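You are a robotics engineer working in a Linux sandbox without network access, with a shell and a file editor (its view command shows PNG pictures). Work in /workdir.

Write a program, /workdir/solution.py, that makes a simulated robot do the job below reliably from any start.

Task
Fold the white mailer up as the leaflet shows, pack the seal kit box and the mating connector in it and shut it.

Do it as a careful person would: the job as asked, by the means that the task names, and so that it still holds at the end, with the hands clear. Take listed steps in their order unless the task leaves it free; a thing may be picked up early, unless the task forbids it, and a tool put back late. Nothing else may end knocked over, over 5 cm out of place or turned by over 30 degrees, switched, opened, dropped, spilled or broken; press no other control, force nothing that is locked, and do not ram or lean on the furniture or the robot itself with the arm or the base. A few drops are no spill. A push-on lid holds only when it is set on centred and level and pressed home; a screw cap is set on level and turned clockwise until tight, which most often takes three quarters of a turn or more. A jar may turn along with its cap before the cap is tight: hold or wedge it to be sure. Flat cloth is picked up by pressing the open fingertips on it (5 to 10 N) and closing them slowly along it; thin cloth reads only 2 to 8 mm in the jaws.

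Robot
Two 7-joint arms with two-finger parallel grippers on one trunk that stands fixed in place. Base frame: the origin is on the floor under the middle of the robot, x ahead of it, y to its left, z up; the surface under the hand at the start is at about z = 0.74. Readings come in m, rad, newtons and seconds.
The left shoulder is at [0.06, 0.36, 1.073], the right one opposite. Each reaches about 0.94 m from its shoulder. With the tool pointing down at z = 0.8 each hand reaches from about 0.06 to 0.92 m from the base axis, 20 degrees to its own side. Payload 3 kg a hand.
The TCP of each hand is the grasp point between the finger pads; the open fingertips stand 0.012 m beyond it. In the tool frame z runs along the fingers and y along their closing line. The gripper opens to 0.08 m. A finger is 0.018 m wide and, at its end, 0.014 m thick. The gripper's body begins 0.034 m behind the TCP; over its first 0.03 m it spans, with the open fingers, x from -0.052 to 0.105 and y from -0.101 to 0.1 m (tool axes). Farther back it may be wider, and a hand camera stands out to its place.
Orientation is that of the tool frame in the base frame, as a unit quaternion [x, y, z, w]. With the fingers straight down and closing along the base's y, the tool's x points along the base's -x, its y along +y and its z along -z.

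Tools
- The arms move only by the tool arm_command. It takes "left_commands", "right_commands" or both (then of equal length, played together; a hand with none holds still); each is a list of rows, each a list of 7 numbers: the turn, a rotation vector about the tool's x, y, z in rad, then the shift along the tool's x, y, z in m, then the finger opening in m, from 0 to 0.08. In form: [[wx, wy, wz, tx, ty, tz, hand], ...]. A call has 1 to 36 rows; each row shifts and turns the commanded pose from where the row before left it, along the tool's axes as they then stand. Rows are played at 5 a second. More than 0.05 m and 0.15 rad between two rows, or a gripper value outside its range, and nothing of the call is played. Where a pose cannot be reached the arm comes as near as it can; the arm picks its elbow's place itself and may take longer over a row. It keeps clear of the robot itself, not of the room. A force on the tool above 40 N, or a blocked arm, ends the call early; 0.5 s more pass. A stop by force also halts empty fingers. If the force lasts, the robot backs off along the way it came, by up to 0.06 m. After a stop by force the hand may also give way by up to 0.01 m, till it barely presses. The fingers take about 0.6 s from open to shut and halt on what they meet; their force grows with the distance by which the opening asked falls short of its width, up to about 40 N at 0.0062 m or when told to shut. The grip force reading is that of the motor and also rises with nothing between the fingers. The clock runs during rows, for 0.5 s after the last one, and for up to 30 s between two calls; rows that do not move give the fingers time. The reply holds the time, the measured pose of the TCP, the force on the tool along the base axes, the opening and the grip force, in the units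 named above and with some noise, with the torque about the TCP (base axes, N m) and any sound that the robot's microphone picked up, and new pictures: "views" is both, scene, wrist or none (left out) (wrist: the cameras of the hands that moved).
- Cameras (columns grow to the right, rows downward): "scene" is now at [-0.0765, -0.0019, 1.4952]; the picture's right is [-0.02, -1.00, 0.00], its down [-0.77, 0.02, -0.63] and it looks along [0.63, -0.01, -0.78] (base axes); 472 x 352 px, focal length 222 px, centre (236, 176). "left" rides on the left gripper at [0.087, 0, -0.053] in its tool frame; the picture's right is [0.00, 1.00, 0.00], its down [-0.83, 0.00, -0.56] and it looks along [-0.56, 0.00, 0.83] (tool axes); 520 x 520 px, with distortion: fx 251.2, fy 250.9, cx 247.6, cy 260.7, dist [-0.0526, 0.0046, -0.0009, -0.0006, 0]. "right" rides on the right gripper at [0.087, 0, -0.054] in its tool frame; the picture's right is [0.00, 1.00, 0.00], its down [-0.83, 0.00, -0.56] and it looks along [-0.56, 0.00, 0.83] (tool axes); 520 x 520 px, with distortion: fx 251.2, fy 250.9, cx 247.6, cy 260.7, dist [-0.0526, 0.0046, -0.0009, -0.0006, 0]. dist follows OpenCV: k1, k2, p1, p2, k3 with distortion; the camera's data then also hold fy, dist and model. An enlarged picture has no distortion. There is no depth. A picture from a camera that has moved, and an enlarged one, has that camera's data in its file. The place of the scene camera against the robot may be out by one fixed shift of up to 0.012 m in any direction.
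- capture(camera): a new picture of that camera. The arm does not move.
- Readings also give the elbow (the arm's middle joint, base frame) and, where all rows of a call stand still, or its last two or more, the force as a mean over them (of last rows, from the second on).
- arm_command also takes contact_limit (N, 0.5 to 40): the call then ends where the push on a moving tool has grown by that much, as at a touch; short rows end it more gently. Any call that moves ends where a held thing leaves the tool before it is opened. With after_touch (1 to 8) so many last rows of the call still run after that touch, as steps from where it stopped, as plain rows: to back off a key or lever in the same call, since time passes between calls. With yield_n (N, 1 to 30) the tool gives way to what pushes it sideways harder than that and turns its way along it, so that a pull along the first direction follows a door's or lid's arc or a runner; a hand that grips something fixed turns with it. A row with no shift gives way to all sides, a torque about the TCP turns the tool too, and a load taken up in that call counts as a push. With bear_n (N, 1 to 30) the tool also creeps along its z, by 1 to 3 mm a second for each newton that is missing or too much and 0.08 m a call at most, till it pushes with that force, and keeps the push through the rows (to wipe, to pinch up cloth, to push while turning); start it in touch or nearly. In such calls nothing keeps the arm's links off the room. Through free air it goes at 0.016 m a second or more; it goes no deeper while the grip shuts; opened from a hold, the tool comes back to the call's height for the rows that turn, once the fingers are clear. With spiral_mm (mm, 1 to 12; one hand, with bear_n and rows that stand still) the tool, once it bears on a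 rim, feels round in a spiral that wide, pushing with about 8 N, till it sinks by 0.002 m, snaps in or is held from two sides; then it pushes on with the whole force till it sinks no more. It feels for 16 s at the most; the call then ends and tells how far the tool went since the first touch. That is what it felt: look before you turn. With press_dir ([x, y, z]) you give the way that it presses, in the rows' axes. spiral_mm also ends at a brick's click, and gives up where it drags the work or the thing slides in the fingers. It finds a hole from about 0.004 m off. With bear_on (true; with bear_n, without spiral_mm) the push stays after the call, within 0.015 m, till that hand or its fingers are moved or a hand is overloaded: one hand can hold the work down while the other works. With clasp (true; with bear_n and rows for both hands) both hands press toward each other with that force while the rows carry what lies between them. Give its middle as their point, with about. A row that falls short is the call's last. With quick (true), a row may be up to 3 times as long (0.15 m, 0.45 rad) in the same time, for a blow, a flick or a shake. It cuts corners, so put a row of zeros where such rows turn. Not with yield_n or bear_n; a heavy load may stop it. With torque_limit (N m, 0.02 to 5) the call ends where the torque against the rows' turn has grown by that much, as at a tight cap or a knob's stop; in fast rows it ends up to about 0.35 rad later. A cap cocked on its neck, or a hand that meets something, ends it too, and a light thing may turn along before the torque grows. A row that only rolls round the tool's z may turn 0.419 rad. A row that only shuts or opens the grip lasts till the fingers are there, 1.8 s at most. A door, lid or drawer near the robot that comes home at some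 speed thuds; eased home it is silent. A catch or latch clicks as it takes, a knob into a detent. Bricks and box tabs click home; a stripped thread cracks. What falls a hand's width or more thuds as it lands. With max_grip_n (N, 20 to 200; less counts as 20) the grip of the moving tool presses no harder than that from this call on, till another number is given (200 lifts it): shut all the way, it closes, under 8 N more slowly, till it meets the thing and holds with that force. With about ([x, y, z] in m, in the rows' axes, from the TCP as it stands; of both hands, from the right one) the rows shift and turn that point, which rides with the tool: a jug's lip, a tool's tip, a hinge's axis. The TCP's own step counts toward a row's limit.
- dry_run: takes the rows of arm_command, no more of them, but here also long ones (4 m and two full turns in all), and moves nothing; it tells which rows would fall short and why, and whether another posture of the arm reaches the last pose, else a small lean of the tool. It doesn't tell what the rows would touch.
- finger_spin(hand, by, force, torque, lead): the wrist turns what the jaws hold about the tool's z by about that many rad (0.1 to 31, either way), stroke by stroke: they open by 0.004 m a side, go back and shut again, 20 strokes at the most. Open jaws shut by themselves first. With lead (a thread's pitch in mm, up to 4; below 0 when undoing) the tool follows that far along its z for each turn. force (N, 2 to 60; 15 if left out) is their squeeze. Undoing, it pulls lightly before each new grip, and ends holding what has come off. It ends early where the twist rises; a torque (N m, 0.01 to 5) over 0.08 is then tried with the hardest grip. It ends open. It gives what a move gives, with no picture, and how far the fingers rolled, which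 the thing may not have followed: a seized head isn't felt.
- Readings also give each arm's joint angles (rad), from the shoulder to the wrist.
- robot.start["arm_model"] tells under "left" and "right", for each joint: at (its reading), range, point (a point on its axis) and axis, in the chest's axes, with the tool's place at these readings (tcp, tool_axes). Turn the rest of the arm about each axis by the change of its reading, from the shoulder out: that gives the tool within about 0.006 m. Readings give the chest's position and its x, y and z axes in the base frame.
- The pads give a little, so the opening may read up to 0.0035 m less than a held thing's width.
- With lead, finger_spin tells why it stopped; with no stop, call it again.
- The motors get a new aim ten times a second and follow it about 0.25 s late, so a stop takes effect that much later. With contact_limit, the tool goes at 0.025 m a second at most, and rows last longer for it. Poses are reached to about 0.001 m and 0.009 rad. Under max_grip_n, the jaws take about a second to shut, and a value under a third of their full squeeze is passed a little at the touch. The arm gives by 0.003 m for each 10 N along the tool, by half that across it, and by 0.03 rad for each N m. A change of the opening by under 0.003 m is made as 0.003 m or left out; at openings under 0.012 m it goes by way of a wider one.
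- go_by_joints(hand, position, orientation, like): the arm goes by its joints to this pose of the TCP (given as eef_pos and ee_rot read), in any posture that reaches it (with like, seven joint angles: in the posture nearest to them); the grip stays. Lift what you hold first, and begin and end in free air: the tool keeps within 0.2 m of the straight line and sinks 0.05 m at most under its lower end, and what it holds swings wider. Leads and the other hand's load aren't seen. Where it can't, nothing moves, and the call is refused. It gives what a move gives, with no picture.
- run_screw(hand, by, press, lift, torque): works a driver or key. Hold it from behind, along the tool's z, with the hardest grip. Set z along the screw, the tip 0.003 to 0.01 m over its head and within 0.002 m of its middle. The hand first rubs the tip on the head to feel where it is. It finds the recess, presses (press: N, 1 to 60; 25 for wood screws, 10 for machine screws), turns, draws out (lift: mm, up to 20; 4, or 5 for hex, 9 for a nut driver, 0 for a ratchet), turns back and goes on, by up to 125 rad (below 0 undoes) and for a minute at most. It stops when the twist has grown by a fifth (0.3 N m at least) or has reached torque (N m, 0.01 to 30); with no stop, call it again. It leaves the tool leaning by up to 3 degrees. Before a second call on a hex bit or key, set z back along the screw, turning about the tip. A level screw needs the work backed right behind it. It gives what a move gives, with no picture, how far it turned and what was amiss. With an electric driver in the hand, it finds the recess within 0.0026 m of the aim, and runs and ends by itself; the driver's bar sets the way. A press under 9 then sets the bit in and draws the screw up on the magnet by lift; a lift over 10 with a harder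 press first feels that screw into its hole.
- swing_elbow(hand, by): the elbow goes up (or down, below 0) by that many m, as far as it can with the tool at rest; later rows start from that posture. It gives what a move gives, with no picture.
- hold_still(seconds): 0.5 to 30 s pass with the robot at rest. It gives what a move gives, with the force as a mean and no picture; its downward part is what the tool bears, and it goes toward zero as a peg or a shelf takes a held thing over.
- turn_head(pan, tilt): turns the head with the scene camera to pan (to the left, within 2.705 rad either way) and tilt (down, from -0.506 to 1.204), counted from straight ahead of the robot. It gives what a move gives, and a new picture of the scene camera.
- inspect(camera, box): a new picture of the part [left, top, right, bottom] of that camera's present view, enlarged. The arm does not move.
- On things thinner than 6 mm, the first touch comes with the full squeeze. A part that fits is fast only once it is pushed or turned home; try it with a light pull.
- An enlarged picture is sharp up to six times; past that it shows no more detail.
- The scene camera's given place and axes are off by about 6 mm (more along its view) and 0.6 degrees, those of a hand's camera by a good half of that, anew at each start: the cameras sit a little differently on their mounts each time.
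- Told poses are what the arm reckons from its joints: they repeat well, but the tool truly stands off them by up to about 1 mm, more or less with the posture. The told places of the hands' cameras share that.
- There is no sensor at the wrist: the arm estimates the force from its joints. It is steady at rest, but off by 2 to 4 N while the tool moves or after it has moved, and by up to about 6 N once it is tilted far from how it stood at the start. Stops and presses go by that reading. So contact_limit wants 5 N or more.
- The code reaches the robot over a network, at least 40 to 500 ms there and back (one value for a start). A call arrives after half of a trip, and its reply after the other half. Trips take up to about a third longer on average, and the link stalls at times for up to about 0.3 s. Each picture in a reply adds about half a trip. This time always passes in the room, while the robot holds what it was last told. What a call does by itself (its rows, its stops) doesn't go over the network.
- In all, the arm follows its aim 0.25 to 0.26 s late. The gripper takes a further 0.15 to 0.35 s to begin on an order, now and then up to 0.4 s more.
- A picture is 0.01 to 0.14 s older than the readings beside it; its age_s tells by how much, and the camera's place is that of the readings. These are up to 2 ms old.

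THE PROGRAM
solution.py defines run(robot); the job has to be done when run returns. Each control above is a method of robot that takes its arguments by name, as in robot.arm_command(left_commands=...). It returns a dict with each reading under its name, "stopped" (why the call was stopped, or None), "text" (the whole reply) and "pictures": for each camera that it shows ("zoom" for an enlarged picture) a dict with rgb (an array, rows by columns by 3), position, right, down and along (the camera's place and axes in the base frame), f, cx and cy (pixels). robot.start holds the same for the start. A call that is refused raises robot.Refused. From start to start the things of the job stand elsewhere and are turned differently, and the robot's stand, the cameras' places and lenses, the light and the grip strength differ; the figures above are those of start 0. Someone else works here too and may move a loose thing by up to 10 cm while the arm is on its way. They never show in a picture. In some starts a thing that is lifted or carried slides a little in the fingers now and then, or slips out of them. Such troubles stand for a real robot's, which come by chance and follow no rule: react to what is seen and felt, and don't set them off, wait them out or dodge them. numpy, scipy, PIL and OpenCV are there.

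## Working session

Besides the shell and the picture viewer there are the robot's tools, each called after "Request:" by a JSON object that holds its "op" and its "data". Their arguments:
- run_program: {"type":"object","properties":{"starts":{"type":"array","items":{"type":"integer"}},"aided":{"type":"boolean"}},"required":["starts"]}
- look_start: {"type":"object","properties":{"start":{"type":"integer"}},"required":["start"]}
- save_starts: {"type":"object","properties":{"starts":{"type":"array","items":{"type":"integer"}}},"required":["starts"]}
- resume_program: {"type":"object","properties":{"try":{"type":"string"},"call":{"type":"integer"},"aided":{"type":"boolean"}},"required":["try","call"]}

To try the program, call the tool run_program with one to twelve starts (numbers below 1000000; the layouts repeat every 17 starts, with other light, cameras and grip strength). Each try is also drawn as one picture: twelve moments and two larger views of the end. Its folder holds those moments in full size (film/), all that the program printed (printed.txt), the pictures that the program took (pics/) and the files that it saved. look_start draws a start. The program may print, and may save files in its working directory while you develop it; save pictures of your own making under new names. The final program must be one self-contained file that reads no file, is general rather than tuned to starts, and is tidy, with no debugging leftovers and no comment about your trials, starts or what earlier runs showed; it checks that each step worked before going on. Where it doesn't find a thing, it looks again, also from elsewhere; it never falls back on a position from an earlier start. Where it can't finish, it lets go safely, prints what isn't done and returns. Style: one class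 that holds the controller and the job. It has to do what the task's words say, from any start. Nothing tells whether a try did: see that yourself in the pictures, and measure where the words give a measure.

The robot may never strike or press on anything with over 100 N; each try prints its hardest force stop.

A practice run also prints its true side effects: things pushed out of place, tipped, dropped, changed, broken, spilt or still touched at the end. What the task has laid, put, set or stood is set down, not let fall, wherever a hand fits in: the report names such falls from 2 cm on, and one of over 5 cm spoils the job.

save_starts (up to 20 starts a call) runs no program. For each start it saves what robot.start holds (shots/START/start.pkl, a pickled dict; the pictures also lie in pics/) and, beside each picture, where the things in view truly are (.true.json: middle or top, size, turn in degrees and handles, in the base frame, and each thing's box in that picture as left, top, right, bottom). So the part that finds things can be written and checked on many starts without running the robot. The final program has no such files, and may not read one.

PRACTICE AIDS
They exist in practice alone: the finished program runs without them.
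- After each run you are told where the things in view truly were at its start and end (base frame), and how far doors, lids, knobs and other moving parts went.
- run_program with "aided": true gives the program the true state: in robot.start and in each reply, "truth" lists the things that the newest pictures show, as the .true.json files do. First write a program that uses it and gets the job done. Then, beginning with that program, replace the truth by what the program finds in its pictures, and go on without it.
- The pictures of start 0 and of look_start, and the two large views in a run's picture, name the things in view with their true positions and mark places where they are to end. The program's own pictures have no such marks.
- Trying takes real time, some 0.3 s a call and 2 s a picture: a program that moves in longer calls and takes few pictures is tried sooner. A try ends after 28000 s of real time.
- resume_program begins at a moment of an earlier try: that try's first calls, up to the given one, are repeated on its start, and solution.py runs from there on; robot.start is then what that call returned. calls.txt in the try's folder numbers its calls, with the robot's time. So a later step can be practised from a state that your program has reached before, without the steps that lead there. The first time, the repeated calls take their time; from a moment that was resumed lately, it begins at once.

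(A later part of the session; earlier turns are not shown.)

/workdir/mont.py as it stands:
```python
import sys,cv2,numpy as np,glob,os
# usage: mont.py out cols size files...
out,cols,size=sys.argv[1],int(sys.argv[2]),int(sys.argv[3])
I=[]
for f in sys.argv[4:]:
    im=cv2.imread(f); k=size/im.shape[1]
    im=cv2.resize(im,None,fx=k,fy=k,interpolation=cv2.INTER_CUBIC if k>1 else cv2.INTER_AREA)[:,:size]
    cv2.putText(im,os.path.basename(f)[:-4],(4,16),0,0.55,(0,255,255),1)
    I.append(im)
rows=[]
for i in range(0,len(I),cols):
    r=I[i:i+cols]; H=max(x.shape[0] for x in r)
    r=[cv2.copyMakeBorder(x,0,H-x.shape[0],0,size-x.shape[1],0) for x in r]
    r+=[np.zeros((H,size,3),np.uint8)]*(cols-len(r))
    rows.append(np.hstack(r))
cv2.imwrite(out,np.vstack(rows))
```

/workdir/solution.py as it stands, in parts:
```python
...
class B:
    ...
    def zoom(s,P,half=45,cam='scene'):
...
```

```bash
cd /workdir && grep -v '^\s*$' runs/015_start12/printed.txt | cut -c1-220 | head -16; echo; for d in 010 011 012; do echo $d; grep -v '^\s*$' runs/${d}_start12/printed.txt | cut -c1-200 | head -24; done; cat dev/e4.py | head -50
```

```text
[130.0]   back45 l: p=[-29.2 -99.   32.5] e=[0.7 0.2 0.4] er=0.3 F=[-0.4  2.   0.9] {'fw': 72.4, 'lfe': -1.0, 'rfe': -1.0} 
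{'fw': 72.4, 'lfe': -1.0, 'rfe': -1.0}
[136.2] hold r: p=[15.1 42.5  9.4] e=[0.2 0.5 6.4] er=0.2 F=[-1.1 -1.9 14.6] {'fw': 72.4, 'lfe': -1.0, 'rfe': -1.0} 
[139.5] to140 l: p=[-29.9 -23.2  32.3] e=[ 0.1 -0.7  1.4] er=0.3 F=[ 1.8 -2.8  4.7] r: p=[15.2 42.4  9.4] e=[0.2 0.4 6.4] er=0.2 F=[-1.1 -1.9 14.7] {'fw': 138.7, 'lfe': -7.6, 'rfe': -7.6} 
[142.6]   back50 l: p=[-29.3 -95.3  36. ] e=[0.7 0.6 0.8] er=0.3 F=[-0.2  2.3  0.4] {'fw': 76.6, 'lfe': -0.9, 'rfe': -0.9} 
{'fw': 76.6, 'lfe': -0.9, 'rfe': -0.9}
[149.6] to140 l: p=[-29.9 -23.5  32. ] e=[ 0.1 -1.1  1.1] er=0.3 F=[ 1.1 -4.   4.9] r: p=[15.2 42.5  9.4] e=[0.2 0.5 6.4] er=0.2 F=[-1.2 -1.9 14.6] {'fw': 138.4, 'lfe': -6.9, 'rfe': -6.9} 
{'fw': 138.5, 'lfe': -7.4, 'rfe': -7.4} [ 1.0256 -3.6876  4.8   ]
[163.4]   back50 l: p=[-29.3 -95.5  36. ] e=[0.6 0.4 0.8] er=0.3 F=[0.5 0.8 0.7] {'fw': 82.1, 'lfe': -0.8, 'rfe': -0.8} 
{'fw': 82.1, 'lfe': -0.8, 'rfe': -0.8}
[170.8] to160 l: p=[-30.4 -14.3  25.2] e=[-0.4 -1.3  9.6] er=0.1 F=[ 3.5 -8.1 24.5] r: p=[15.5 42.3  9.4] e=[0.5 0.3 6.4] er=0.2 F=[-0.8 -1.6 14.6] {'fw': 149.1, 'lfe': -33.9, 'rfe': -33.9} 
[174.3]   back50 l: p=[-29.5 -95.9  35.6] e=[0.5 0.  0.4] er=0.3 F=[ 0.2 -0.2  1.2] {'fw': 85.6, 'lfe': -18.4, 'rfe': -18.4} 
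{'fw': 85.6, 'lfe': -18.4, 'rfe': -18.4}
[181.7] to172 l: p=[-30.8 -14.7  26. ] e=[-0.8 -4.7 20.9] er=0.5 F=[-1.6 -0.   5.8] r: p=[15.1 42.4  9.6] e=[0.1 0.4 6.6] er=0.2 F=[-1.2 -0.1  4. ] {'fw': 144.3, 'lfe': -24.3, 'rfe': -24.3} STOP stopped in row 14 (left h
      ['stopped in row 14 (left hand): the force on the tool passed its limit at 48 N (the readings are from after the stop); the commanded pose is now the measured one']
[183.2]   back50 l: p=[-31.4 -12.3  25.6] e=[-1.4 83.6 -9.6] er=0.5 F=[-0.9 -0.1  6.2] {'fw': 145.3, 'lfe': -27.4, 'rfe': -27.4} STOP stopped in row 3 (left hand): the force on the tool passed its limit at 44 N (the read

010
[4.3] above l: p=[ 35.1 -84.8 101.6] e=[ 0.1  0.3 -0.5] er=0.2 F=[-1.1 -0.7  3.2] r: p=[35.  60.3 99.5] e=[-0.   0.4 -0.5] er=0.3 F=[-0.7 -1.1 -1.1] {} 
[6.0] low l: p=[ 34.3 -85.4  10.2] e=[-0.6 -0.4  0.1] er=0.3 F=[1.7 0.1 2.7] r: p=[34.3 42.1 19.8] e=[-0.7  1.7  5.2] er=2.8 F=[ 2.8 -0.5 18.6] {} 
[7.7] press r: p=[32.  43.2 12.2] e=[-2.8  2.  13.2] er=7.7 F=[-1.9 -0.6  0. ] {} STOP stopped in row 5 (right hand): the force on the tool passed its limit at 44 N (the readings are from after the st
      ['stops so far: 1, the hardest at 44 N', 'stopped in row 5 (right hand): the force on the tool passed its limit at 44 N (the readings are from after the stop); the commanded pose is now the meas
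   zoom {} [0.432, -0.061, 0.742] -157.0 0
TRIAL 60 0.3
[8.8] pre l: p=[ 34.5 -84.9  17.2] e=[-0.5 -0.8  0.1] er=0.4 F=[-0.4  1.   1.2] {} 
      ['stops so far: 1, the hardest at 44 N']
[10.6] down l: p=[ 33.9 -82.4   3.3] e=[-1.  -0.3  0.9] er=0.4 F=[0.3 1.6 4.6] {} 
      ['stops so far: 1, the hardest at 44 N']
[12.3] push l: p=[ 34.6 -76.8   2.8] e=[-0.4 -2.6  0.4] er=0.7 F=[ 0.6 -5.   4.7] {} 
      ['stops so far: 1, the hardest at 44 N']
blank off 0.1 1.9 0.13
[13.2] a2 l: p=[ 34.8 -76.4   3.7] e=[-0.2 -2.3 -0.8] er=0.4 F=[ 0.5 -1.8  3.1] {} 
      ['stops so far: 1, the hardest at 44 N']
[14.1] a4 l: p=[ 34.6 -76.    5.7] e=[-0.4 -2.  -0.9] er=0.4 F=[ 1.4 -2.   1. ] {} 
      ['stops so far: 1, the hardest at 44 N']
[15.0] a6 l: p=[ 34.7 -76.    7.5] e=[-0.3 -2.2 -1.1] er=0.4 F=[ 2.  -3.   0.8] {'bw': 0.6, 'lid': 0.6} 
      ['stops so far: 1, the hardest at 44 N']
blank off 0.2 2.1 0.19
[16.1] off l: p=[ 34.3 -85.3  27.2] e=[-0.7 -0.3  0.1] er=0.4 F=[-0.2  3.4  0.8] {} 
      ['stops so far: 1, the hardest at 44 N']
TRIAL 57 0.3
[17.0] pre l: p=[ 34.6 -84.8  17.4] e=[-0.4 -0.7  0.3] er=0.5 F=[1.6 1.  3.1] {} 
011
[3.0] above l: p=[-34.9 -85.1 101.6] e=[ 0.2 -0.1 -0.5] er=0.4 F=[-0.5  0.8  1.5] r: p=[24.7 61.1 99.6] e=[-0.3  1.1 -0.4] er=0.3 F=[-1.2 -1.1 -0.1] {} 
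[4.7] low l: p=[-35.2 -84.6  10. ] e=[-0.1  0.5 -0.1] er=0.3 F=[1.1 0.7 3.3] r: p=[25.  41.7 18.5] e=[ 0.  -0.3  0.4] er=0.3 F=[ 0.  -0.4 -0.1] {} 
[6.6] press r: p=[22.8 43.1  9.5] e=[-2.2  1.2  7.4] er=0.4 F=[-1.2 -1.5 22.3] {} 
   zoom {} [0.43, -0.058, 0.741] -157.0 0
TRIAL 60 0.3
[7.8] pre l: p=[-34.7 -84.4  16.7] e=[ 0.4 -0.4 -0.4] er=0.2 F=[0.4 1.2 0.2] {} 
[9.5] down l: p=[-34.9 -81.6   3.2] e=[0.2 0.4 0.8] er=0.3 F=[-1.3  1.2  4.3] {} 
[11.2] push l: p=[-35.7 -76.8   2.7] e=[-0.7 -2.6  0.3] er=0.7 F=[ 0.8 -8.4  4.2] {} 
blank off -0.0 1.1 -0.22
[12.1] a2 l: p=[-35.9 -76.3   3.6] e=[-0.9 -2.2 -0.9] er=0.5 F=[-3.4 -6.6  1.2] {'fw': 0.6} 
[13.1] a4 l: p=[-36.  -76.5   5.4] e=[-1.  -2.5 -1.2] er=0.3 F=[-2.3 -6.2  1.7] {'fw': 2.1} 
[13.9] a6 l: p=[-35.6 -76.3   7.1] e=[-0.6 -2.6 -1.5] er=0.3 F=[-2.3 -4.3 -0.1] {'fw': 3.4} 
[14.8] a8 l: p=[-35.8 -76.2  10.2] e=[-0.7 -2.6 -0.5] er=0.3 F=[-1.8 -4.4  0.8] {'fw': 4.1, 'bw': 0.8} 
[15.8] a10 l: p=[-36.1 -75.8  11.9] e=[-1.  -2.6 -0.9] er=0.3 F=[ 1.6 -5.3 -0.3] {'fw': 4.6, 'bw': 1.3} 
[16.7] a12 l: p=[-36.  -75.8  13.4] e=[-1.  -2.9 -1.5] er=0.4 F=[-1.8 -5.9 -0.6] {'fw': 5.3, 'bw': 1.5} 
[17.6] a14 l: p=[-36.2 -75.   15. ] e=[-1.2 -2.7 -1.9] er=0.5 F=[-1.4 -6.7  0.4] {'fw': 5.8, 'bw': 1.9} 
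[18.5] a17 l: p=[-36.3 -74.7  18.2] e=[-1.3 -3.1 -1.7] er=0.4 F=[-3.  -6.3 -0.5] {'fw': 6.0, 'bw': 2.8} 
[19.4] a20 l: p=[-36.2 -74.1  20.7] e=[-1.2 -3.5 -2.2] er=0.7 F=[-0.6 -8.9  1.7] {'fw': 7.2, 'bw': 3.2, 'row': 0.6, 'low': 0.6} 
[20.6] a25 l: p=[-37.  -72.5  25.9] e=[-2.  -4.  -1.8] er=0.7 F=[ -2.1 -11.    0.9] {'fw': 9.6, 'bw': 4.2, 'row': 0.8, 'low': 0.8} 
[21.6] a30 l: p=[-36.8 -71.3  31. ] e=[-1.7 -5.1 -1.4] er=0.8 F=[ -2.3 -12.3   0.9] {'fw': 12.1, 'bw': 5.0, 'row': 1.0, 'low': 1.0} 
[23.0] a40 l: p=[-35.  -59.6  41.2] e=[-0.   0.5  0.3] er=0.2 F=[0.5 2.1 1. ] {'fw': 8.9, 'row': 0.7} 
blank off -0.2 4.8 -1.07
[24.1] off l: p=[-35.  -84.7  26.8] e=[ 0.   0.3 -0.3] er=0.1 F=[-1.   1.4  1.9] {'fw': 8.9, 'row': 0.7} 
TRIAL 57 0.3
012
[60.5] to60 l: p=[ -35.2 -106.9   37.3] e=[ -0.2 -15.1 -11.1] er=0.2 F=[-0.1 -0.3  2.1] {'fw': 32.8, 'bw': 3.0, 'row': 0.6} STOP stopped in row 3 (right hand): the force on the tool passed its limit a
      ['stopped in row 3 (right hand): the force on the tool passed its limit at 40 N (the readings are from after the stop); the commanded pose is now the measured one']
[61.6]   back45 l: p=[ -34.7 -103.4   39.6] e=[ 0.3 -0.4  0.3] er=0.2 F=[-0.8 -2.   2.1] {'fw': 38.8, 'bw': 1.9, 'row': 0.6} 
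[62.7]   back30 l: p=[ -34.7 -111.    27.8] e=[0.3 0.4 0.1] er=0.2 F=[1.1 0.9 0.4] {'fw': 27.2, 'bw': 0.9, 'row': 0.6} 
[63.8]   back15 l: p=[ -34.9 -115.9   14.8] e=[0.1 0.7 0.5] er=0.2 F=[-0.1  1.4  1.4] {'fw': 21.4, 'row': 0.6} 
[65.1]   back15 l: p=[ -35.1 -115.9   15. ] e=[-0.1  0.6  0.7] er=0.2 F=[-0.1  1.3  1.3] {'fw': 21.4, 'row': 0.6} 
{'fw': 21.4, 'row': 0.6}
[73.1] to90 l: p=[-34.9 -64.1  56.5] e=[0.1 0.4 0. ] er=0.2 F=[ 1.6 -0.6  0.2] {'fw': 21.3} 
[74.2]   back75 l: p=[-35.1 -77.9  54.3] e=[-0.1  0.8  0.1] er=0.2 F=[-0.   0.8  3.1] {'fw': 21.3} 
[75.3]   back60 l: p=[-35.1 -91.3  49.2] e=[-0.2  0.5  0.8] er=0.2 F=[0.7 1.5 2. ] {'fw': 21.3} 
[76.4]   back45 l: p=[ -34.2 -102.    40. ] e=[0.8 1.  0.7] er=0.1 F=[1.6 2.7 2.3] {'fw': 21.3} 
[78.3]   back15 l: p=[ -34.6 -116.5   14.4] e=[0.4 0.  0.1] er=0.1 F=[-1.4  1.6  2.6] {'fw': 21.3} 
{'fw': 21.3}
[86.7] to110 l: p=[-34.4 -45.   53.6] e=[ 0.6  0.6 -0.1] er=0.1 F=[-0.5  0.5  1.7] {'fw': 21.3} 
[87.8]   back95 l: p=[-35.3 -59.1  56.4] e=[-0.3  0.6 -0. ] er=0.2 F=[0.7 2.7 1.8] {'fw': 21.3} 
[88.9]   back80 l: p=[-34.7 -73.7  55.7] e=[0.3 0.3 0.3] er=0.2 F=[0.2 3.5 0. ] {'fw': 21.3} 
[90.0]   back65 l: p=[-34.5 -87.4  50.6] e=[ 0.5  0.3 -0.1] er=0.1 F=[0.2 1.3 1.7] {'fw': 21.3} 
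[91.9]   back35 l: p=[ -34.6 -108.    32.1] e=[0.4 0.9 0.3] er=0.1 F=[-0.4  1.9  2.9] {'fw': 21.3} 
{'fw': 21.3}
[100.3] to130 l: p=[-34.6 -28.4  44.8] e=[0.4 0.4 0.2] er=0.1 F=[0.1 1.4 0.8] {'fw': 21.3} 
[101.4]   back115 l: p=[-34.8 -40.6  52.6] e=[0.2 0.5 0.6] er=0.2 F=[0.3 0.1 1.2] {'fw': 21.3} 
[102.5]   back100 l: p=[-34.6 -54.   56.2] e=[0.3 0.9 0.3] er=0.2 F=[0.6 1.7 1.9] {'fw': 21.3} 
[103.6]   back85 l: p=[-35.  -68.6  56.6] e=[0.  0.7 0.4] er=0.2 F=[0.6 1.4 1.8] {'fw': 21.3} 
[105.5]   back55 l: p=[-34.5 -95.5  46.3] e=[0.5 0.3 0.6] er=0.1 F=[-0.1 -0.2  2.5] {'fw': 21.3} 
def run(robot):
    b=B(robot)
    b.c,b.M=fine(b,FLAT)
    RH=rx(-47)@D0   # hold: leaning back, camera outwards
    RP=rx(3)@rz(90)@D0
    X=-35
    at=(0,40,12)
    b.move(right=[b.tip(25,60,100,RH,0.08)],left=[b.tip(X,-125,100,RP,0.08,at)],step=0.04,tag='above')
    b.move(right=[b.tip(25,42,18,RH)],left=[b.tip(X,-125,8,RP,None,at)],step=0.02,tag='low')
    b.move(right=[b.tip(25,42,2,RH)]*3,step=0.004,tag=f'press')
    b.zoom(b.W(0,0,30),55)
    def trial(R,at,o,r0,z0,angs,feed=0.0):
        b.c,b.M=fine(b,FLAT)
        print('TRIAL',r0,z0)
        b.move(left=[b.tip(X,-124,15,R,o,at)],step=0.02,turn=0.14,tag='pre')
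        b.move(left=[b.tip(X,-122,3,R,o,at)]+[b.tip(X,-122,z0,R,o,at)]*2,step=0.005,tag='down')
        def arc(a,r):
            t=np.radians(a); return b.tip(X,-54-r*np.cos(t),z0+r*np.sin(t),R,None,at)
        b.move(left=[arc(0,r0)]*3,step=0.003,tag='push'); print(where(b))
        for a in angs:
            b.move(left=[arc(a,r0-feed*a)],step=0.005,tag=f'a{a}')
            if a>5 and b.angles().get('fw',0)<a/3: break
        print(where(b))
    trial(RP,at,0.08,60,0.3,(2,4,6,8,10,12,14,17,20,25,30,40))
    b.move(left=[b.tip(X,-125,25,RP,None,at)],step=0.02,tag='off')
    trial(RP,at,0.08,57,0.3,(2,4,6,8,10,12,14,17,20,25,30,40))
    b.move(left=[b.tip(X,-125,25,RP,None,at)],step=0.02,tag='off')
    trial(D0,(-9,0,12),0.0,58,0.0,(2,4,6,8,10,12,14,17,20,25,30,40))
    b.zoom(b.W(0,0,30),55)
    quiet()
```

```bash
cd /workdir && cat > dev/core.py <<'E'
import numpy as np, cv2
from scipy.spatial.transform import Rotation
np.set_printoptions(precision=2, suppress=True, linewidth=200)
TABLE = 740.0
CARD = 3.0

def turn(axis, degrees):
    return Rotation.from_euler(axis, degrees, degrees=True).as_matrix()

def rigid(R=np.eye(3), p=(0, 0, 0)):
    T = np.eye(4); T[:3, :3] = R; T[:3, 3] = p
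    return T

def shift(x, y, z):
    return rigid(p=(x, y, z))

def about(axis, degrees, point):
    R = turn(axis, degrees)
    return rigid(R, np.array(point) - R @ point)

def apply(T, P):
    return np.asarray(P, float) @ T[:3, :3].T + T[:3, 3]

def tool(camera, lean=0, toward=0):
    """Fingers down with the camera at azimuth `camera`, then the wrist leant toward azimuth `toward`."""
    return turn('z', toward) @ turn('y', lean) @ turn('z', camera - toward) @ np.diag([1., -1, -1])

def place(R, point, at=(0, 0, 12)):
    """Tool pose with orientation R that puts the tool's point `at` on `point`."""
    return rigid(R, np.array(point, float) - R @ np.array(at, float))

def yaw_of(T):
    return np.degrees(np.arctan2(T[1, 1], T[0, 1])) - 90

def wrap(a):
    return (a + 180) % 360 - 180

def sin(a): return np.sin(np.radians(a))
def cos(a): return np.cos(np.radians(a))

class Trouble(Exception):
    pass

class Base:
    def __init__(self, robot):
        self.robot = robot
        self.last = robot.start
        self.aim, self.gap = {}, {}
        for h in ('left', 'right'):
            self.aim[h] = self.pose(h)
            self.gap[h] = float(np.clip(1000 * self.last[h + '_opening'], 0, 80))
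        self.box = np.eye(4)
        self.T = {}
        self.note(robot.start)

    def pose(self, h):
        return rigid(Rotation.from_quat(self.last[h + '_ee_rot']).as_matrix(), 1000 * np.array(self.last[h + '_eef_pos']))

    def note(self, r):
        if 'left_eef_pos' in r: self.last = r
        for t in r.get('truth') or []: self.T[t['name'].replace('white mailer ', '')] = t
        self.seen = [t['name'].replace('white mailer ', '') for t in r.get('truth') or []]
        return r

    def world(self, T, frame=None):
        """Pose given in the mailer's frame -> base frame; a mirrored frame mirrors the hand too."""
        W = (self.box if frame is None else frame) @ T
        return W @ np.diag([1., -1, 1, 1]) if np.linalg.det(W) < 0 else W

    def local(self, W):
        T = np.linalg.inv(self.box) @ W
        return T @ np.diag([1., -1, 1, 1]) if np.linalg.det(T) < 0 else T

    def move(self, paths, speed=100, spin=35, frame=None, tag='', strict=True, **options):
        """paths: hand -> list of waypoints; a waypoint is a pose, an opening in mm, (pose, opening) or None (wait)."""
        rows = {h: [] for h in paths}
        for i in range(max(map(len, paths.values()))):
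            legs, count = {}, 1
            for h, path in paths.items():
                way = path[i] if i < len(path) else None
                goal, gap = way if isinstance(way, tuple) else (way, None) if isinstance(way, np.ndarray) else (None, way)
                start = self.aim[h]
                goal = start if goal is None else self.world(goal, frame)
                rotation = Rotation.from_matrix(start[:3, :3].T @ goal[:3, :3]).as_rotvec()
                travel = goal[:3, 3] - start[:3, 3]
                count = max(count, int(np.ceil(max(np.linalg.norm(travel) / speed, np.degrees(np.linalg.norm(rotation)) / spin) * 5 - 1e-6)))
                legs[h] = start[:3, :3], rotation, travel
                self.aim[h] = goal
                if gap is not None: self.gap[h] = gap
            for h, (R, rotation, travel) in legs.items():
                for j in range(count):
                    axes = R @ Rotation.from_rotvec(rotation * j / count).as_matrix()
                    rows[h].append([*map(float, rotation / count), *map(float, axes.T @ travel / count / 1000), self.gap[h] / 1000])
        total = len(next(iter(rows.values())))
        views = options.pop('views', None)
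        for first in range(0, total, 36):
            if views and first + 36 >= total: options['views'] = views
            r = self.note(self.robot.arm_command(**{h + '_commands': rows[h][first:first + 36] for h in rows}, **options))
            short = 'out of reach' in r['text']
            if r['stopped'] or short: break
        self.report(tag, paths, r)
        if r['stopped'] or short:
            for h in (('left', 'right') if r['stopped'] else paths): self.aim[h] = self.pose(h)
            if strict: raise Trouble(r['stopped'] or 'out of reach')
        return r

    def wait(self, s):
        return self.note(self.robot.hold_still(seconds=s))

    # ---- development only
    def angles(self):
        return ' '.join(''.join(w[0] for w in k.split()) + ('' if len(k.split()) > 1 else k[1:]) + '=%.0f' % self.T[k]['now'] for k in sorted(self.seen) if 'now' in self.T[k] and abs(self.T[k]['now']) > 0.9)

    def report(self, tag, hands, r):
        known = ('time_s', 'left_', 'right_', 'chest', 'head', 'left joints', 'right joints', 'stops so far')
        extra = [l for l in r['text'].split('\n') if not l.startswith(known) or 'out of reach' in l]
        if not tag and not extra: return
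        out = f"[{r['time_s']:.0f}] {tag}"
        M = self.box[:3, :3]
        for h in hands:
            P = self.pose(h)
            out += f" {h[0]}: e={np.round(M.T @ (P[:3, 3] - self.aim[h][:3, 3]), 1)} F={np.round(M.T @ r[h + '_ft_force']).astype(int)} g={r[h + '_opening'] * 1000:.1f}"
        print(out, '|', self.angles(), self.off(), *extra)

    PIV = {'back wall': (0, 54), 'front wall': (0, -54), 'left outer wall': (-88.2, 0), 'right outer wall': (88.2, 0)}
    def true_box(self):
        m = self.T['white mailer']
        A, Q = [(0, 0)], [m['centre'][:2]]
        for k in self.seen:
            if k in self.PIV: A.append(self.PIV[k]); Q.append(self.T[k]['pivot'][:2])
        A = np.array(A, float); Q = np.array(Q) * 1000; a = A - A.mean(0); q = Q - Q.mean(0)
        th = np.degrees(np.arctan2((a[:, 0] * q[:, 1] - a[:, 1] * q[:, 0]).sum(), (a * q).sum())) if len(A) > 2 else m['yaw']
        R = turn('z', th)
        return rigid(R, [*(Q.mean(0) - R[:2, :2] @ A.mean(0)), TABLE]) @ np.diag([self.mirror, 1, 1, 1])

    def off(self):
        if 'white mailer' not in self.seen: return ''
        D = np.linalg.inv(self.box) @ self.true_box(); m = self.T['white mailer']
        return f"off({D[0, 3]:.0f},{D[1, 3]:.0f},{yaw_of(D):.0f})" + (f" z={m['centre'][2] * 1000 - 741.5:.0f} tilt={m['tilt']}" if m['tilt'] else '')

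    def peek(self, point=(0, 0, 30), half=60):
        if not hasattr(self, 'scene'):
            self.scene = self.robot.capture(camera='scene')['pictures']['scene']
        c = self.scene; d = apply(self.box, point) / 1000 - c['position']
        u = c['cx'] + c['f'] * (d @ c['right']) / (d @ c['along']); v = c['cy'] + c['f'] * (d @ c['down']) / (d @ c['along'])
        self.note(self.robot.inspect(camera='scene', box=[int(u - half), int(v - half * .75), int(u + half), int(v + half * .75)]))
        print('    peek', self.angles(), self.off())

    def joints(self):
        print('    q', np.array(self.last['left_joint angles']), np.array(self.last['right_joint angles']))

def main(job, steps):
    try:
        steps(job)
    except Trouble as e:
        print('TROUBLE', e); job.joints()
        job.peek(half=110)
    print(' ' * 2500)
E
cat > dev/steps.py <<'E'
WORLD = np.eye(4)
EDGE = (-9, 0, 12)      # the fingertips' edge away from the camera
NEAR = (9, 0, 12)       # the fingertips' edge on the camera's side

class Job(Base):
    def choose(self, mirror):
        self.mirror = mirror
        self.first, self.second = ('left', 'right') if mirror > 0 else ('right', 'left')

    def locate(self):
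        self.note(self.robot.capture(camera='scene'))
        self.box = self.true_box()

    def drag_to(self, goal):
        centre = (0, 50, 0)
        for _ in range(8):
            self.locate()
            here, there = apply(self.box, centre), apply(goal, centre)
            angle = wrap(yaw_of(goal) - yaw_of(self.box))
            print('drag', there - here, angle)
            if abs(angle) < 4 and np.linalg.norm(there - here) < 12: return
            angle = np.clip(angle * 1.1, -70, 70)
            paths = {}
            for h, side in (('left', 90), ('right', -90)):
                R = tool(-side, 30, side)
                def at(t, z):
                    a = side + angle * (t - 0.5)
                    return place(R, here + (there - here) * t * 1.1 + [105 * cos(a), 105 * sin(a), z], EDGE)
                paths[h] = [at(0, 40), at(0, 8), at(0, -0.5), None] + [at(t, -0.5) for t in np.linspace(0, 1, 7)[1:]] + [at(1, 40)]
            self.move({h: [(p[0], 0), p[1]] for h, p in paths.items()}, 200, 40, frame=WORLD)
            self.move({h: p[2:-1] for h, p in paths.items()}, 20, frame=WORLD, tag='drag')
            self.move({h: p[-1:] for h, p in paths.items()}, frame=WORLD)

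    def front_wall(self):
        A, B = self.first, self.second
        x = -30
        hold = tool(-90, 47, 90)
        pad = (0, 40, 12)
        def lifter(angle, radius, lean, rise=0.3):
            return place(tool(0, lean, -90), (x, -54 - radius * cos(angle), rise + radius * sin(angle)), pad)
        self.move({A: [(shift(0, 0, 60) @ lifter(0, 72, 3), 80)], B: [(place(hold, (x + 50, 25, 60), EDGE), 80)]}, 200, 40)
        self.move({A: [shift(0, 0, 8) @ lifter(0, 70, 3)], B: [place(hold, (x + 50, 25, 8), EDGE)]})
        self.move({A: [lifter(0, 70, 3), None], B: [place(hold, (x + 50, 25, -2), EDGE), None]}, 25, tag='hold')
        self.move({A: [lifter(0, 60.5, 3), None]}, 20, tag='engage')
        self.move({A: [lifter(a, 60.5, 3 - a / 2) for a in (6, 12, 18, 24)]}, 25, tag='lift')
        self.move({A: [lifter(a, r, 3 - a / 2) for a, r in ((18, 61), (12, 62), (10, 72))]}, 25, tag='ease')
        self.move({A: [lifter(0, 72, 15, 4.5), lifter(0, 62, 15, 4.5)]}, 25, tag='under')
        self.move({A: [lifter(a, r, lean, 1.5) for a, r, lean in ((10, 60, 20), (20, 58, 30), (30, 55, 38), (42, 52, 40), (55, 50, 35))]}, 30, tag='raise')
        self.peek()
        def grip(angle, gap=0):
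            return about('x', -angle, (0, -54, 1.5)) @ place(tool(0, 90, -90), (x, -54 - 50, 1.5 + (gap - 3) / 2 * (gap > 0)))
        self.move({A: [(grip(55, 80), 80)]}, 30)
        for g in (60, 40, 20, 8):
            self.move({A: [(grip(55, g), g)]}, 60)
        self.move({B: [place(hold, (x + 50, 25, 10), EDGE), place(hold, (x + 50, 160, 160), EDGE)]}, 150)
        self.move({A: [grip(55), 0, None, None]}, 30, tag='grip')
        for top in (130, 132):
            self.move({A: [grip(a) for a in np.arange(70, top + 1, 10)] + [grip(top)]}, 60, tag='over'); self.joints()
            self.wait(10); print(self.angles(), self.off())
            self.move({A: [grip(a) for a in (120, 110, 100, 90, 80)]}, 60, tag='back')
        self.move({A: [30, None, shift(0, -10, 50) @ grip(80)]}, tag='free')
        self.peek()
E
cat > dev/go.py <<'E'
def steps(j):
    j.choose(1)
    j.drag_to(rigid(turn('z', 180), (450, 80, TABLE)))
    j.front_wall()
def run(robot): main(Job(robot), steps)
E
cat > b.sh <<'E'
#!/bin/bash
cd /workdir; cat dev/core.py dev/steps.py dev/go.py > solution.py; python3 -m py_compile solution.py
E
cat > last.sh <<'E'
#!/bin/bash
# last.sh [cols size lines]: log of the newest run and a montage of its zoom pictures
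d=$(ls -td runs/*/ | head -1); echo $d $(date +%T) calls: $(tail -1 $d/calls.txt | cut -c1-60)
grep -v '^\s*$' $d/printed.txt | cut -c1-330 | tail -${3:-70}
f=$(ls $d/pics/*zoom.png 2>/dev/null)
[ -n "$f" ] && python3 mont.py pics/a.png ${1:-3} ${2:-470} $f
E
chmod +x b.sh; ./b.sh; python3 -c "
exec(open('dev/core.py').read())
print(tool(0)); print(tool(0,90,-90)); print(tool(0,3,-90)@[0,40,12]); print(tool(-90,47,90)@[-9,0,12])"
```

```text
[[ 1.  0.  0.]
 [ 0. -1.  0.]
 [ 0.  0. -1.]]
[[ 1. -0. -0.]
 [ 0. -0.  1.]
 [-0. -1. -0.]]
[ -0.   -39.32 -14.08]
[ -0.    -2.64 -14.77]
```

```bash
cd /workdir && sed -i 's/R = tool(-side, 30, side)/R = tool(side, 16, side)/; s/105 \* sin(a), z\], EDGE)/105 * sin(a), z], NEAR)/' dev/steps.py && ./b.sh
```

```text
(no output)
```

Request:
{"op": "run_program", "data": {"starts": [12], "aided": true}}

```text
start 12: the program ran to its end; ended at 49 s after 25 calls; force stops 0; side effects: none; picture: runs/018_start12/film.png
truly, at the start (base frame, m): white mailer middle [0.43, -0.058, 0.741], turned -157.0 degrees; seal kit box middle [0.468, 0.414, 0.749], turned -141.0 degrees; white mailer inside top [0.432, -0.062, 0.743], turned -157.0 degrees; mating connector middle [0.389, -0.343, 0.75], turned 89.0 degrees; white mailer left lid wing middle [0.591, -0.176, 0.741], turned to 0.0 degrees (shut 90.0, open 0.0); white mailer tuck flap middle [0.53, -0.29, 0.741], turned to -0.0 degrees (shut 90.0, open 0.0); white mailer lid middle [0.498, -0.216, 0.741], turned to -0.0 degrees (shut 90.0, open 0.0); white mailer left front ear middle [0.497, 0.063, 0.741], turned to -0.0 degrees (shut 90.0, open 0.0); white mailer left back ear middle [0.564, -0.094, 0.741], turned to 0.0 degrees (shut 90.0,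 open 0.0); white mailer left inner wall middle [0.607, 0.018, 0.741], turned to 0.0 degrees (shut 90.0, open 0.0); white mailer back wall middle [0.465, -0.138, 0.741], turned to -0.0 degrees (shut 90.0, open 0.0); white mailer left wall top middle [0.575, 0.004, 0.741], turned to 0.0 degrees (shut 90.0, open 0.0); white mailer right lid wing middle [0.406, -0.256, 0.741], turned to 0.0 degrees (shut 90.0, open 0.0); white mailer left outer wall middle [0.542, -0.011, 0.741], turned to -0.0 degrees (shut 90.0, open 0.0); white mailer front wall middle [0.396, 0.021, 0.741], turned to 0.0 degrees (shut 90.0, open 0.0); white mailer right back ear middle [0.364, -0.18, 0.741], turned to 0.0 degrees (shut 90.0, open 0.0)
truly, at the end (base frame, m): white mailer middle [0.449, 0.08, 0.741], turned -178.0 degrees; seal kit box middle [0.468, 0.414, 0.749], turned -141.0 degrees; white mailer inside top [0.449, 0.076, 0.743], turned -178.0 degrees; mating connector middle [0.389, -0.343, 0.75], turned 89.0 degrees; white mailer front wall middle [0.446, 0.166, 0.742], turned to 1.1 degrees (shut 90.0, open 0.0); white mailer left outer wall middle [0.57, 0.084, 0.742], turned to 0.0 degrees (shut 90.0, open 0.0); white mailer left front ear middle [0.555, 0.168, 0.742], turned to 0.0 degrees (shut 90.0, open 0.0); white mailer back wall middle [0.452, -0.007, 0.742], turned to 0.0 degrees (shut 90.0, open 0.0); white mailer left wall top middle [0.606, 0.085, 0.742], turned to -0.0 degrees (shut 90.0, open 0.0); white mailer left back ear middle [0.561, -0.002, 0.742], turned to 0.0 degrees (shut 90.0, open 0.0); white mailer right front ear middle [0.337, 0.161, 0.742], turned to 0.0 degrees (shut 90.0, open 0.0); white mailer right outer wall middle [0.328, 0.075, 0.742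], turned to 0.0 degrees (shut 90.0, open 0.0); white mailer left inner wall middle [0.641, 0.086, 0.742], turned to -0.0 degrees (shut 90.0, open 0.0); white mailer lid middle [0.455, -0.092, 0.741], turned to -0.0 degrees (shut 90.0, open 0.0); white mailer right back ear middle [0.343, -0.009, 0.742], turned to 0.1 degrees (shut 90.0, open 0.0); white mailer right lid wing middle [0.354, -0.095, 0.742], turned to 0.0 degrees (shut 90.0, open 0.0)
truly, parts that move: white mailer left lid wing turns from 90 (shut) to 0 (open) degrees: 0 at the start, 0 to 0 on the way, 0 at the end; white mailer tuck flap turns from 90 (shut) to 0 (open) degrees: -0 at the start, -0 to -0 on the way, 0 at the end; white mailer lid turns from 90 (shut) to 0 (open) degrees: -0 at the start, -0 to -0 on the way, -0 at the end; white mailer left front ear turns from 90 (shut) to 0 (open) degrees: -0 at the start, -0 to -0 on the way, 0 at the end; white mailer left back ear turns from 90 (shut) to 0 (open) degrees: 0 at the start, 0 to 0 on the way, 0 at the end; white mailer left inner wall turns from 90 (shut) to 0 (open) degrees: 0 at the start, 0 to 0 on the way, -0 at the end; white mailer back wall turns from 90 (shut) to 0 (open) degrees: -0 at the start, -0 to -0 on the way, 0 at the end; white mailer left wall top turns from 90 (shut) to 0 (open) degrees: 0 at the start, 0 to 0 on the way, -0 at the end
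```

```bash
cd /workdir && ./last.sh
```

```text
runs/018_start12/ 15:30:53 calls: 25 48.4 s inspect
drag [ -0.41 134.15   0.  ] -23.436434098907284
[14] drag l: e=[0.9 1.1 3.8] F=[3 3 9] g=0.0 r: e=[-1.6  1.7  3.7] F=[-1  5  7] g=0.0 |  off(-74,-122,-21)
drag [-1.76 -3.05  0.  ] -2.6167597687487216
[24] hold l: e=[0.4 0.  0.9] F=[-1  2  3] g=79.7 r: e=[-1.5 -0.7  4.7] F=[-1 -1  9] g=79.8 |  off(0,-0,-0)
[25] engage l: e=[-0.5 -2.1  0.4] F=[ 0 -5  5] g=80.0 |  off(0,1,-1)
[27] lift l: e=[0.3 0.4 0.5] F=[-2  0  2] g=79.8 | fw=1 off(1,3,-0)
[28] ease l: e=[-0.4  0.2  0.3] F=[0 1 1] g=79.8 | fw=1 off(1,3,-0)
[30] under l: e=[-0.6 -0.1  0.2] F=[1 0 0] g=79.7 | fw=1 off(1,3,-0)
[33] raise l: e=[-0.1  0.   0.2] F=[0 1 1] g=79.8 | fw=1 off(1,3,-0)
    peek fw=1 off(1,3,-0)
[45] grip l: e=[-0.1  0.1  0.3] F=[0 2 2] g=0.0 | fw=1 off(1,3,-0)
[48] over l: e=[ 0.2 -6.6  5.5] F=[-1  2  2] g=0.0 | fw=1 off(1,3,-0) left hand out of reach, approached as far as the arm can: row 14 (row 14: the arm would meet the other arm; short by 0.003 m and 0.052 rad)
TROUBLE out of reach
    q [ 0.87  0.52 -0.2   2.14 -0.39  0.91  1.02] [0.25 0.03 0.23 2.57 1.43 0.73 0.79]
    peek fw=1 off(1,3,-0)
```

```bash
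cd /workdir && head -14 runs/018_start12/calls.txt | cut -c1-80; cat > dev/go.py <<'E'
def steps(j):
    j.choose(1); j.locate()
    A, B = j.first, j.second
    x = -30
    hold = tool(-90, 47, 90); pad = (0, 40, 12)
    def lifter(angle, radius, lean, rise=0.3):
        return place(tool(0, lean, -90), (x, -54 - radius * cos(angle), rise + radius * sin(angle)), pad)
    j.move({A: [(shift(0, 0, 60) @ lifter(0, 72, 3), 80)], B: [(place(hold, (x + 50, 25, 60), EDGE), 80)]}, 200, 40)
    for hz, r, l0, l1, sp in ((-5,60,3,3,25),(-5,60,3,3,70),(-5,60,3,-9,25),(-5,62,3,3,25),(-2,60,3,3,25),(-5,60,3,15,25),(-5,58,3,3,25),(-5,60,8,8,25)):
        print('TRIAL',hz,r,l0,l1,sp)
        j.locate(); rise=0.25*l0-0.45
        j.move({A: [shift(0, 0, 8) @ lifter(0, 70, l0)], B: [place(hold, (x + 50, 25, 8), EDGE)]})
        j.move({A: [lifter(0, 70, l0, rise), None], B: [place(hold, (x + 50, 25, hz), EDGE), None]}, 25)
        j.move({A: [lifter(0, r, l0, rise), None]}, 20, tag='engage')
        j.move({A: [lifter(a, r, l0+(l1-l0)*a/18, rise) for a in (6, 12, 18)]}, sp, tag='lift')
        j.move({A: [lifter(a, q, l0+(l1-l0)*a/18, rise) for a, q in ((12, r+2), (10, 72))]}, 25)
        print('   free',j.angles())
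        j.move({A: [shift(0,0,25)@lifter(0,72,-3), shift(0,0,25)@lifter(0,52,-3), lifter(0,52,0,2), shift(0,0,15)@lifter(0,52,0)],B:[None,None,None,place(hold, (x + 50, 25, 8), EDGE)]}, 60)
        j.move({A: [shift(0,0,15)@lifter(0,70,3)]})
        print('   reset',j.angles())
def run(robot): main(Job(robot), steps)
E
./b.sh
```

```text
1 0.1 s capture
2 3.5 s arm_command
3 11.4 s arm_command
4 14.1 s arm_command
5 15.4 s arm_command
6 15.6 s capture
7 21.0 s arm_command
8 22.4 s arm_command
9 23.6 s arm_command
10 25.1 s arm_command
11 26.8 s arm_command
12 28.5 s arm_command
13 30.2 s arm_command
14 33.3 s arm_command
```

Request:
{"op": "resume_program", "data": {"try": "018_start12", "call": 6, "aided": true}}

```text
start 12: the program ran to its end; ended at 107 s after 67 calls; force stops 1, the hardest at 40 N; side effects: spares box is still touched; picture: runs/019_start12/film.png
truly, at the start (base frame, m): white mailer middle [0.43, -0.058, 0.741], turned -157.0 degrees; seal kit box middle [0.468, 0.414, 0.749], turned -141.0 degrees; white mailer inside top [0.432, -0.062, 0.743], turned -157.0 degrees; mating connector middle [0.389, -0.343, 0.75], turned 89.0 degrees; white mailer left lid wing middle [0.591, -0.176, 0.741], turned to 0.0 degrees (shut 90.0, open 0.0); white mailer tuck flap middle [0.53, -0.29, 0.741], turned to -0.0 degrees (shut 90.0, open 0.0); white mailer lid middle [0.498, -0.216, 0.741], turned to -0.0 degrees (shut 90.0, open 0.0); white mailer left front ear middle [0.497, 0.063, 0.741], turned to -0.0 degrees (shut 90.0, open 0.0); white mailer left back ear middle [0.564, -0.094, 0.741], turned to 0.0 degrees (shut 90.0, open 0.0); white mailer left inner wall middle [0.607, 0.018, 0.741], turned to 0.0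 degrees (shut 90.0, open 0.0); white mailer back wall middle [0.465, -0.138, 0.741], turned to -0.0 degrees (shut 90.0, open 0.0); white mailer left wall top middle [0.575, 0.004, 0.741], turned to 0.0 degrees (shut 90.0, open 0.0); white mailer right lid wing middle [0.406, -0.256, 0.741], turned to 0.0 degrees (shut 90.0, open 0.0); white mailer left outer wall middle [0.542, -0.011, 0.741], turned to -0.0 degrees (shut 90.0, open 0.0); white mailer front wall middle [0.396, 0.021, 0.741], turned to 0.0 degrees (shut 90.0, open 0.0); white mailer right back ear middle [0.364, -0.18, 0.741], turned to 0.0 degrees (shut 90.0, open 0.0)
truly, at the end (base frame, m): white mailer middle [0.448, 0.054, 0.741], turned 176.0 degrees; seal kit box middle [0.468, 0.414, 0.749], turned -141.0 degrees; white mailer inside top [0.448, 0.05, 0.743], turned 176.0 degrees; mating connector middle [0.389, -0.343, 0.75], turned 89.0 degrees; white mailer front wall middle [0.454, 0.14, 0.742], turned to 0.0 degrees (shut 90.0, open 0.0); white mailer back wall middle [0.442, -0.032, 0.741], turned to 0.0 degrees (shut 90.0, open 0.0); white mailer left front ear middle [0.562, 0.132, 0.742], turned to 0.0 degrees (shut 90.0, open 0.0); white mailer right outer wall middle [0.327, 0.063, 0.742], turned to 0.0 degrees (shut 90.0, open 0.0); white mailer right back ear middle [0.333, -0.023, 0.742], turned to 0.1 degrees (shut 90.0, open 0.0); white mailer left outer wall middle [0.569, 0.046, 0.742], turned to 0.0 degrees (shut 90.0, open 0.0); white mailer right front ear middle [0.345, 0.147, 0.742], turned to 0.0 degrees (shut 90.0, open 0.0); white mailer right wall top middle [0.291, 0.065, 0.742], turned to -0.0 degrees (shut 90.0, open 0.0); white mailer left back ear middle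 [0.551, -0.038, 0.742], turned to 0.0 degrees (shut 90.0, open 0.0); white mailer left wall top middle [0.604, 0.043, 0.742], turned to 0.0 degrees (shut 90.0, open 0.0); white mailer lid middle [0.436, -0.117, 0.741], turned to -0.0 degrees (shut 90.0, open 0.0); white mailer right lid wing middle [0.335, -0.11, 0.742], turned to 0.0 degrees (shut 90.0, open 0.0)
truly, parts that move: white mailer left lid wing turns from 90 (shut) to 0 (open) degrees: 0 at the start, 0 to 0 on the way, 0 at the end; white mailer tuck flap turns from 90 (shut) to 0 (open) degrees: -0 at the start, -0 to -0 on the way, 0 at the end; white mailer lid turns from 90 (shut) to 0 (open) degrees: -0 at the start, -0 to -0 on the way, -0 at the end; white mailer left front ear turns from 90 (shut) to 0 (open) degrees: -0 at the start, -0 to -0 on the way, 0 at the end; white mailer left back ear turns from 90 (shut) to 0 (open) degrees: 0 at the start, 0 to 0 on the way, 0 at the end; white mailer left inner wall turns from 90 (shut) to 0 (open) degrees: 0 at the start, 0 to 0 on the way, 0 at the end; white mailer back wall turns from 90 (shut) to 0 (open) degrees: -0 at the start, -0 to -0 on the way, 0 at the end; white mailer left wall top turns from 90 (shut) to 0 (open) degrees: 0 at the start, 0 to 0 on the way, 0 at the end
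```

```bash
cd /workdir && ./last.sh
```

```text
runs/019_start12/ 15:34:12 calls: 73 106.4 s inspect
TRIAL -5 60 3 3 25
[26] engage l: e=[-0.8 -3.2  0.6] F=[-4 -9  4] g=80.0 |  off(0,1,-0)
[28] lift l: e=[-0.6  0.7 -0.2] F=[ 1 -1  2] g=79.8 |  off(1,3,-0)
   free 
   reset 
TRIAL -5 60 3 3 70
[37] engage l: e=[ 0.1 -3.7  0.3] F=[ 0 -8  6] g=80.0 |  off(-0,0,-0)
[38] lift l: e=[-0.4  1.1 -0.2] F=[0 2 1] g=79.8 |  off(0,3,-1)
   free 
   reset 
TRIAL -5 60 3 -9 25
[47] engage l: e=[-0.4 -2.7  0.4] F=[-1 -9  5] g=80.0 |  off(0,2,0)
[49] lift l: e=[ 0.5  1.3 -1. ] F=[0 1 2] g=79.8 |  off(-0,3,-1)
   free 
   reset 
TRIAL -5 62 3 3 25
[57] engage l: e=[-0.5 -2.   0.2] F=[ 0 -6  7] g=80.0 |  off(0,0,0)
[59] lift l: e=[ 0.   0.9 -1.7] F=[1 2 1] g=79.8 |  off(0,2,-0)
   free 
   reset 
TRIAL -2 60 3 3 25
[68] engage l: e=[-0.6 -2.5  0. ] F=[ 0 -7  7] g=80.0 |  off(0,2,-0)
[70] lift l: e=[-0.5  1.1 -1.6] F=[1 2 1] g=79.8 |  off(0,4,-1)
   free 
   reset 
TRIAL -5 60 3 15 25
[78] engage l: e=[-0.5 -4.   0. ] F=[ -3 -12   9] g=80.0 |  off(0,0,0)
[80] lift l: e=[-0.3  1.  -1.2] F=[1 1 1] g=79.8 |  off(1,5,-1)
   free 
   reset 
TRIAL -5 58 3 3 25
[89] engage l: e=[-1.4 -3.4 -0.2] F=[ -1 -12   8] g=80.0 |  off(0,2,-1)
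[91] lift l: e=[-0.2  1.  -1.4] F=[0 2 0] g=79.8 |  off(1,6,-1)
   free 
   reset 
TRIAL -5 60 8 8 25
[100] engage l: e=[-0.9 -2.   0.2] F=[-1 -7  6] g=80.0 |  off(-0,1,-1)
[102] lift l: e=[-0.1  1.3 -2.1] F=[0 0 1] g=79.8 |  off(-1,3,-2)
   free 
[106]  l: e=[  0.3   1.2 -11.1] F=[ 1 -1  3] g=79.7 r: e=[-1.4 -1.3 -5. ] F=[-1 -1  2] g=79.8 |  off(-1,3,-2) stopped in row 8 (left hand): the force on the tool passed its limit at 40 N (the readings are from after the stop); the commanded pose is now the measured one
TROUBLE stopped in row 8 (left hand): the force on the tool passed its limit at 40 N (the readings are from after the stop); the commanded pose is now the measured one
    q [ 0.63  0.49 -0.09  2.4   0.13  0.27  0.38] [0.43 0.6  0.3  2.22 2.01 0.5  0.31]
    peek  off(-1,3,-2)
```

```bash
cd /workdir && python3 - <<'E'
s=open('dev/go.py').read()
s=s.replace("((-5,60,3,3,25),(-5,60,3,3,70),(-5,60,3,-9,25),(-5,62,3,3,25),(-2,60,3,3,25),(-5,60,3,15,25),(-5,58,3,3,25),(-5,60,8,8,25))","((-5,60,3,3,4),(-5,62,3,3,4),(-5,60,3,3,9),(-5,58,3,3,4))")
s=s.replace("""        j.move({A: [lifter(a, r, l0+(l1-l0)*a/18, rise) for a in (6, 12, 18)]}, sp, tag='lift')
""","""        for a in (2,4,7,11,16):
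            j.move({A: [lifter(a, r, l0+(l1-l0)*a/18, rise)]}, sp, tag=f'lift{a}')
            if a>3 and j.T['front wall']['now']<0.3: break
""")
s=s.replace("lifter(0,52,0,2)","lifter(0,52,0,3)").replace("place(hold, (x + 50, 25, 8), EDGE)]}, 60)","place(hold, (x + 50, 25, 8), EDGE)]}, 30)")
open('dev/go.py','w').write(s)
s=open('dev/core.py').read()
s=s.replace("'=%.0f' % self.T[k]['now']","'=%.1f' % self.T[k]['now']").replace("abs(self.T[k]['now']) > 0.9","abs(self.T[k]['now']) > 0.3")
open('dev/core.py','w').write(s)
E
./b.sh
```

```text
(no output)
```

Request:
{"op": "resume_program", "data": {"try": "018_start12", "call": 6, "aided": true}}

```text
start 12: the program ran to its end; ended at 92 s after 50 calls; force stops 0; side effects: none; picture: runs/020_start12/film.png
truly, at the start (base frame, m): white mailer middle [0.43, -0.058, 0.741], turned -157.0 degrees; seal kit box middle [0.468, 0.414, 0.749], turned -141.0 degrees; white mailer inside top [0.432, -0.062, 0.743], turned -157.0 degrees; mating connector middle [0.389, -0.343, 0.75], turned 89.0 degrees; white mailer left lid wing middle [0.591, -0.176, 0.741], turned to 0.0 degrees (shut 90.0, open 0.0); white mailer tuck flap middle [0.53, -0.29, 0.741], turned to -0.0 degrees (shut 90.0, open 0.0); white mailer lid middle [0.498, -0.216, 0.741], turned to -0.0 degrees (shut 90.0, open 0.0); white mailer left front ear middle [0.497, 0.063, 0.741], turned to -0.0 degrees (shut 90.0, open 0.0); white mailer left back ear middle [0.564, -0.094, 0.741], turned to 0.0 degrees (shut 90.0, open 0.0); white mailer left inner wall middle [0.607, 0.018, 0.741], turned to 0.0 degrees (shut 90.0, open 0.0); white mailer back wall middle [0.465, -0.138, 0.741], turned to -0.0 degrees (shut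 90.0, open 0.0); white mailer left wall top middle [0.575, 0.004, 0.741], turned to 0.0 degrees (shut 90.0, open 0.0); white mailer right lid wing middle [0.406, -0.256, 0.741], turned to 0.0 degrees (shut 90.0, open 0.0); white mailer left outer wall middle [0.542, -0.011, 0.741], turned to -0.0 degrees (shut 90.0, open 0.0); white mailer front wall middle [0.396, 0.021, 0.741], turned to 0.0 degrees (shut 90.0, open 0.0); white mailer right back ear middle [0.364, -0.18, 0.741], turned to 0.0 degrees (shut 90.0, open 0.0)
truly, at the end (base frame, m): white mailer middle [0.449, 0.073, 0.741], turned -180.0 degrees; seal kit box middle [0.468, 0.414, 0.749], turned -141.0 degrees; white mailer inside top [0.449, 0.069, 0.743], turned -180.0 degrees; mating connector middle [0.389, -0.343, 0.75], turned 89.0 degrees; white mailer front wall middle [0.448, 0.16, 0.741], turned to -0.0 degrees (shut 90.0, open 0.0); white mailer back wall middle [0.45, -0.013, 0.742], turned to 0.0 degrees (shut 90.0, open 0.0); white mailer left front ear middle [0.557, 0.159, 0.742], turned to 0.0 degrees (shut 90.0, open 0.0); white mailer right outer wall middle [0.328, 0.073, 0.742], turned to 0.0 degrees (shut 90.0, open 0.0); white mailer right back ear middle [0.341, -0.012, 0.742], turned to 0.1 degrees (shut 90.0, open 0.0); white mailer left outer wall middle [0.57, 0.074, 0.742], turned to 0.1 degrees (shut 90.0, open 0.0); white mailer right front ear middle [0.34, 0.158, 0.742], turned to 0.0 degrees (shut 90.0, open 0.0); white mailer right wall top middle [0.292, 0.072, 0.742], turned to -0.0 degrees (shut 90.0, open 0.0); white mailer left back ear middle [0.558, -0.011, 0.742], turned to 0.0 degrees (shut 90.0, open 0.0); white mailer lid middle [0.45, -0.098, 0.742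], turned to -0.0 degrees (shut 90.0, open 0.0); white mailer left wall top middle [0.606, 0.075, 0.742], turned to 0.0 degrees (shut 90.0, open 0.0); white mailer right lid wing middle [0.349, -0.099, 0.742], turned to 0.0 degrees (shut 90.0, open 0.0)
truly, parts that move: white mailer left lid wing turns from 90 (shut) to 0 (open) degrees: 0 at the start, 0 to 0 on the way, 0 at the end; white mailer tuck flap turns from 90 (shut) to 0 (open) degrees: -0 at the start, -0 to -0 on the way, 0 at the end; white mailer lid turns from 90 (shut) to 0 (open) degrees: -0 at the start, -0 to -0 on the way, -0 at the end; white mailer left front ear turns from 90 (shut) to 0 (open) degrees: -0 at the start, -0 to -0 on the way, 0 at the end; white mailer left back ear turns from 90 (shut) to 0 (open) degrees: 0 at the start, 0 to 0 on the way, 0 at the end; white mailer left inner wall turns from 90 (shut) to 0 (open) degrees: 0 at the start, 0 to 0 on the way, 0 at the end; white mailer back wall turns from 90 (shut) to 0 (open) degrees: -0 at the start, -0 to -0 on the way, 0 at the end; white mailer left wall top turns from 90 (shut) to 0 (open) degrees: 0 at the start, 0 to 0 on the way, 0 at the end
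```

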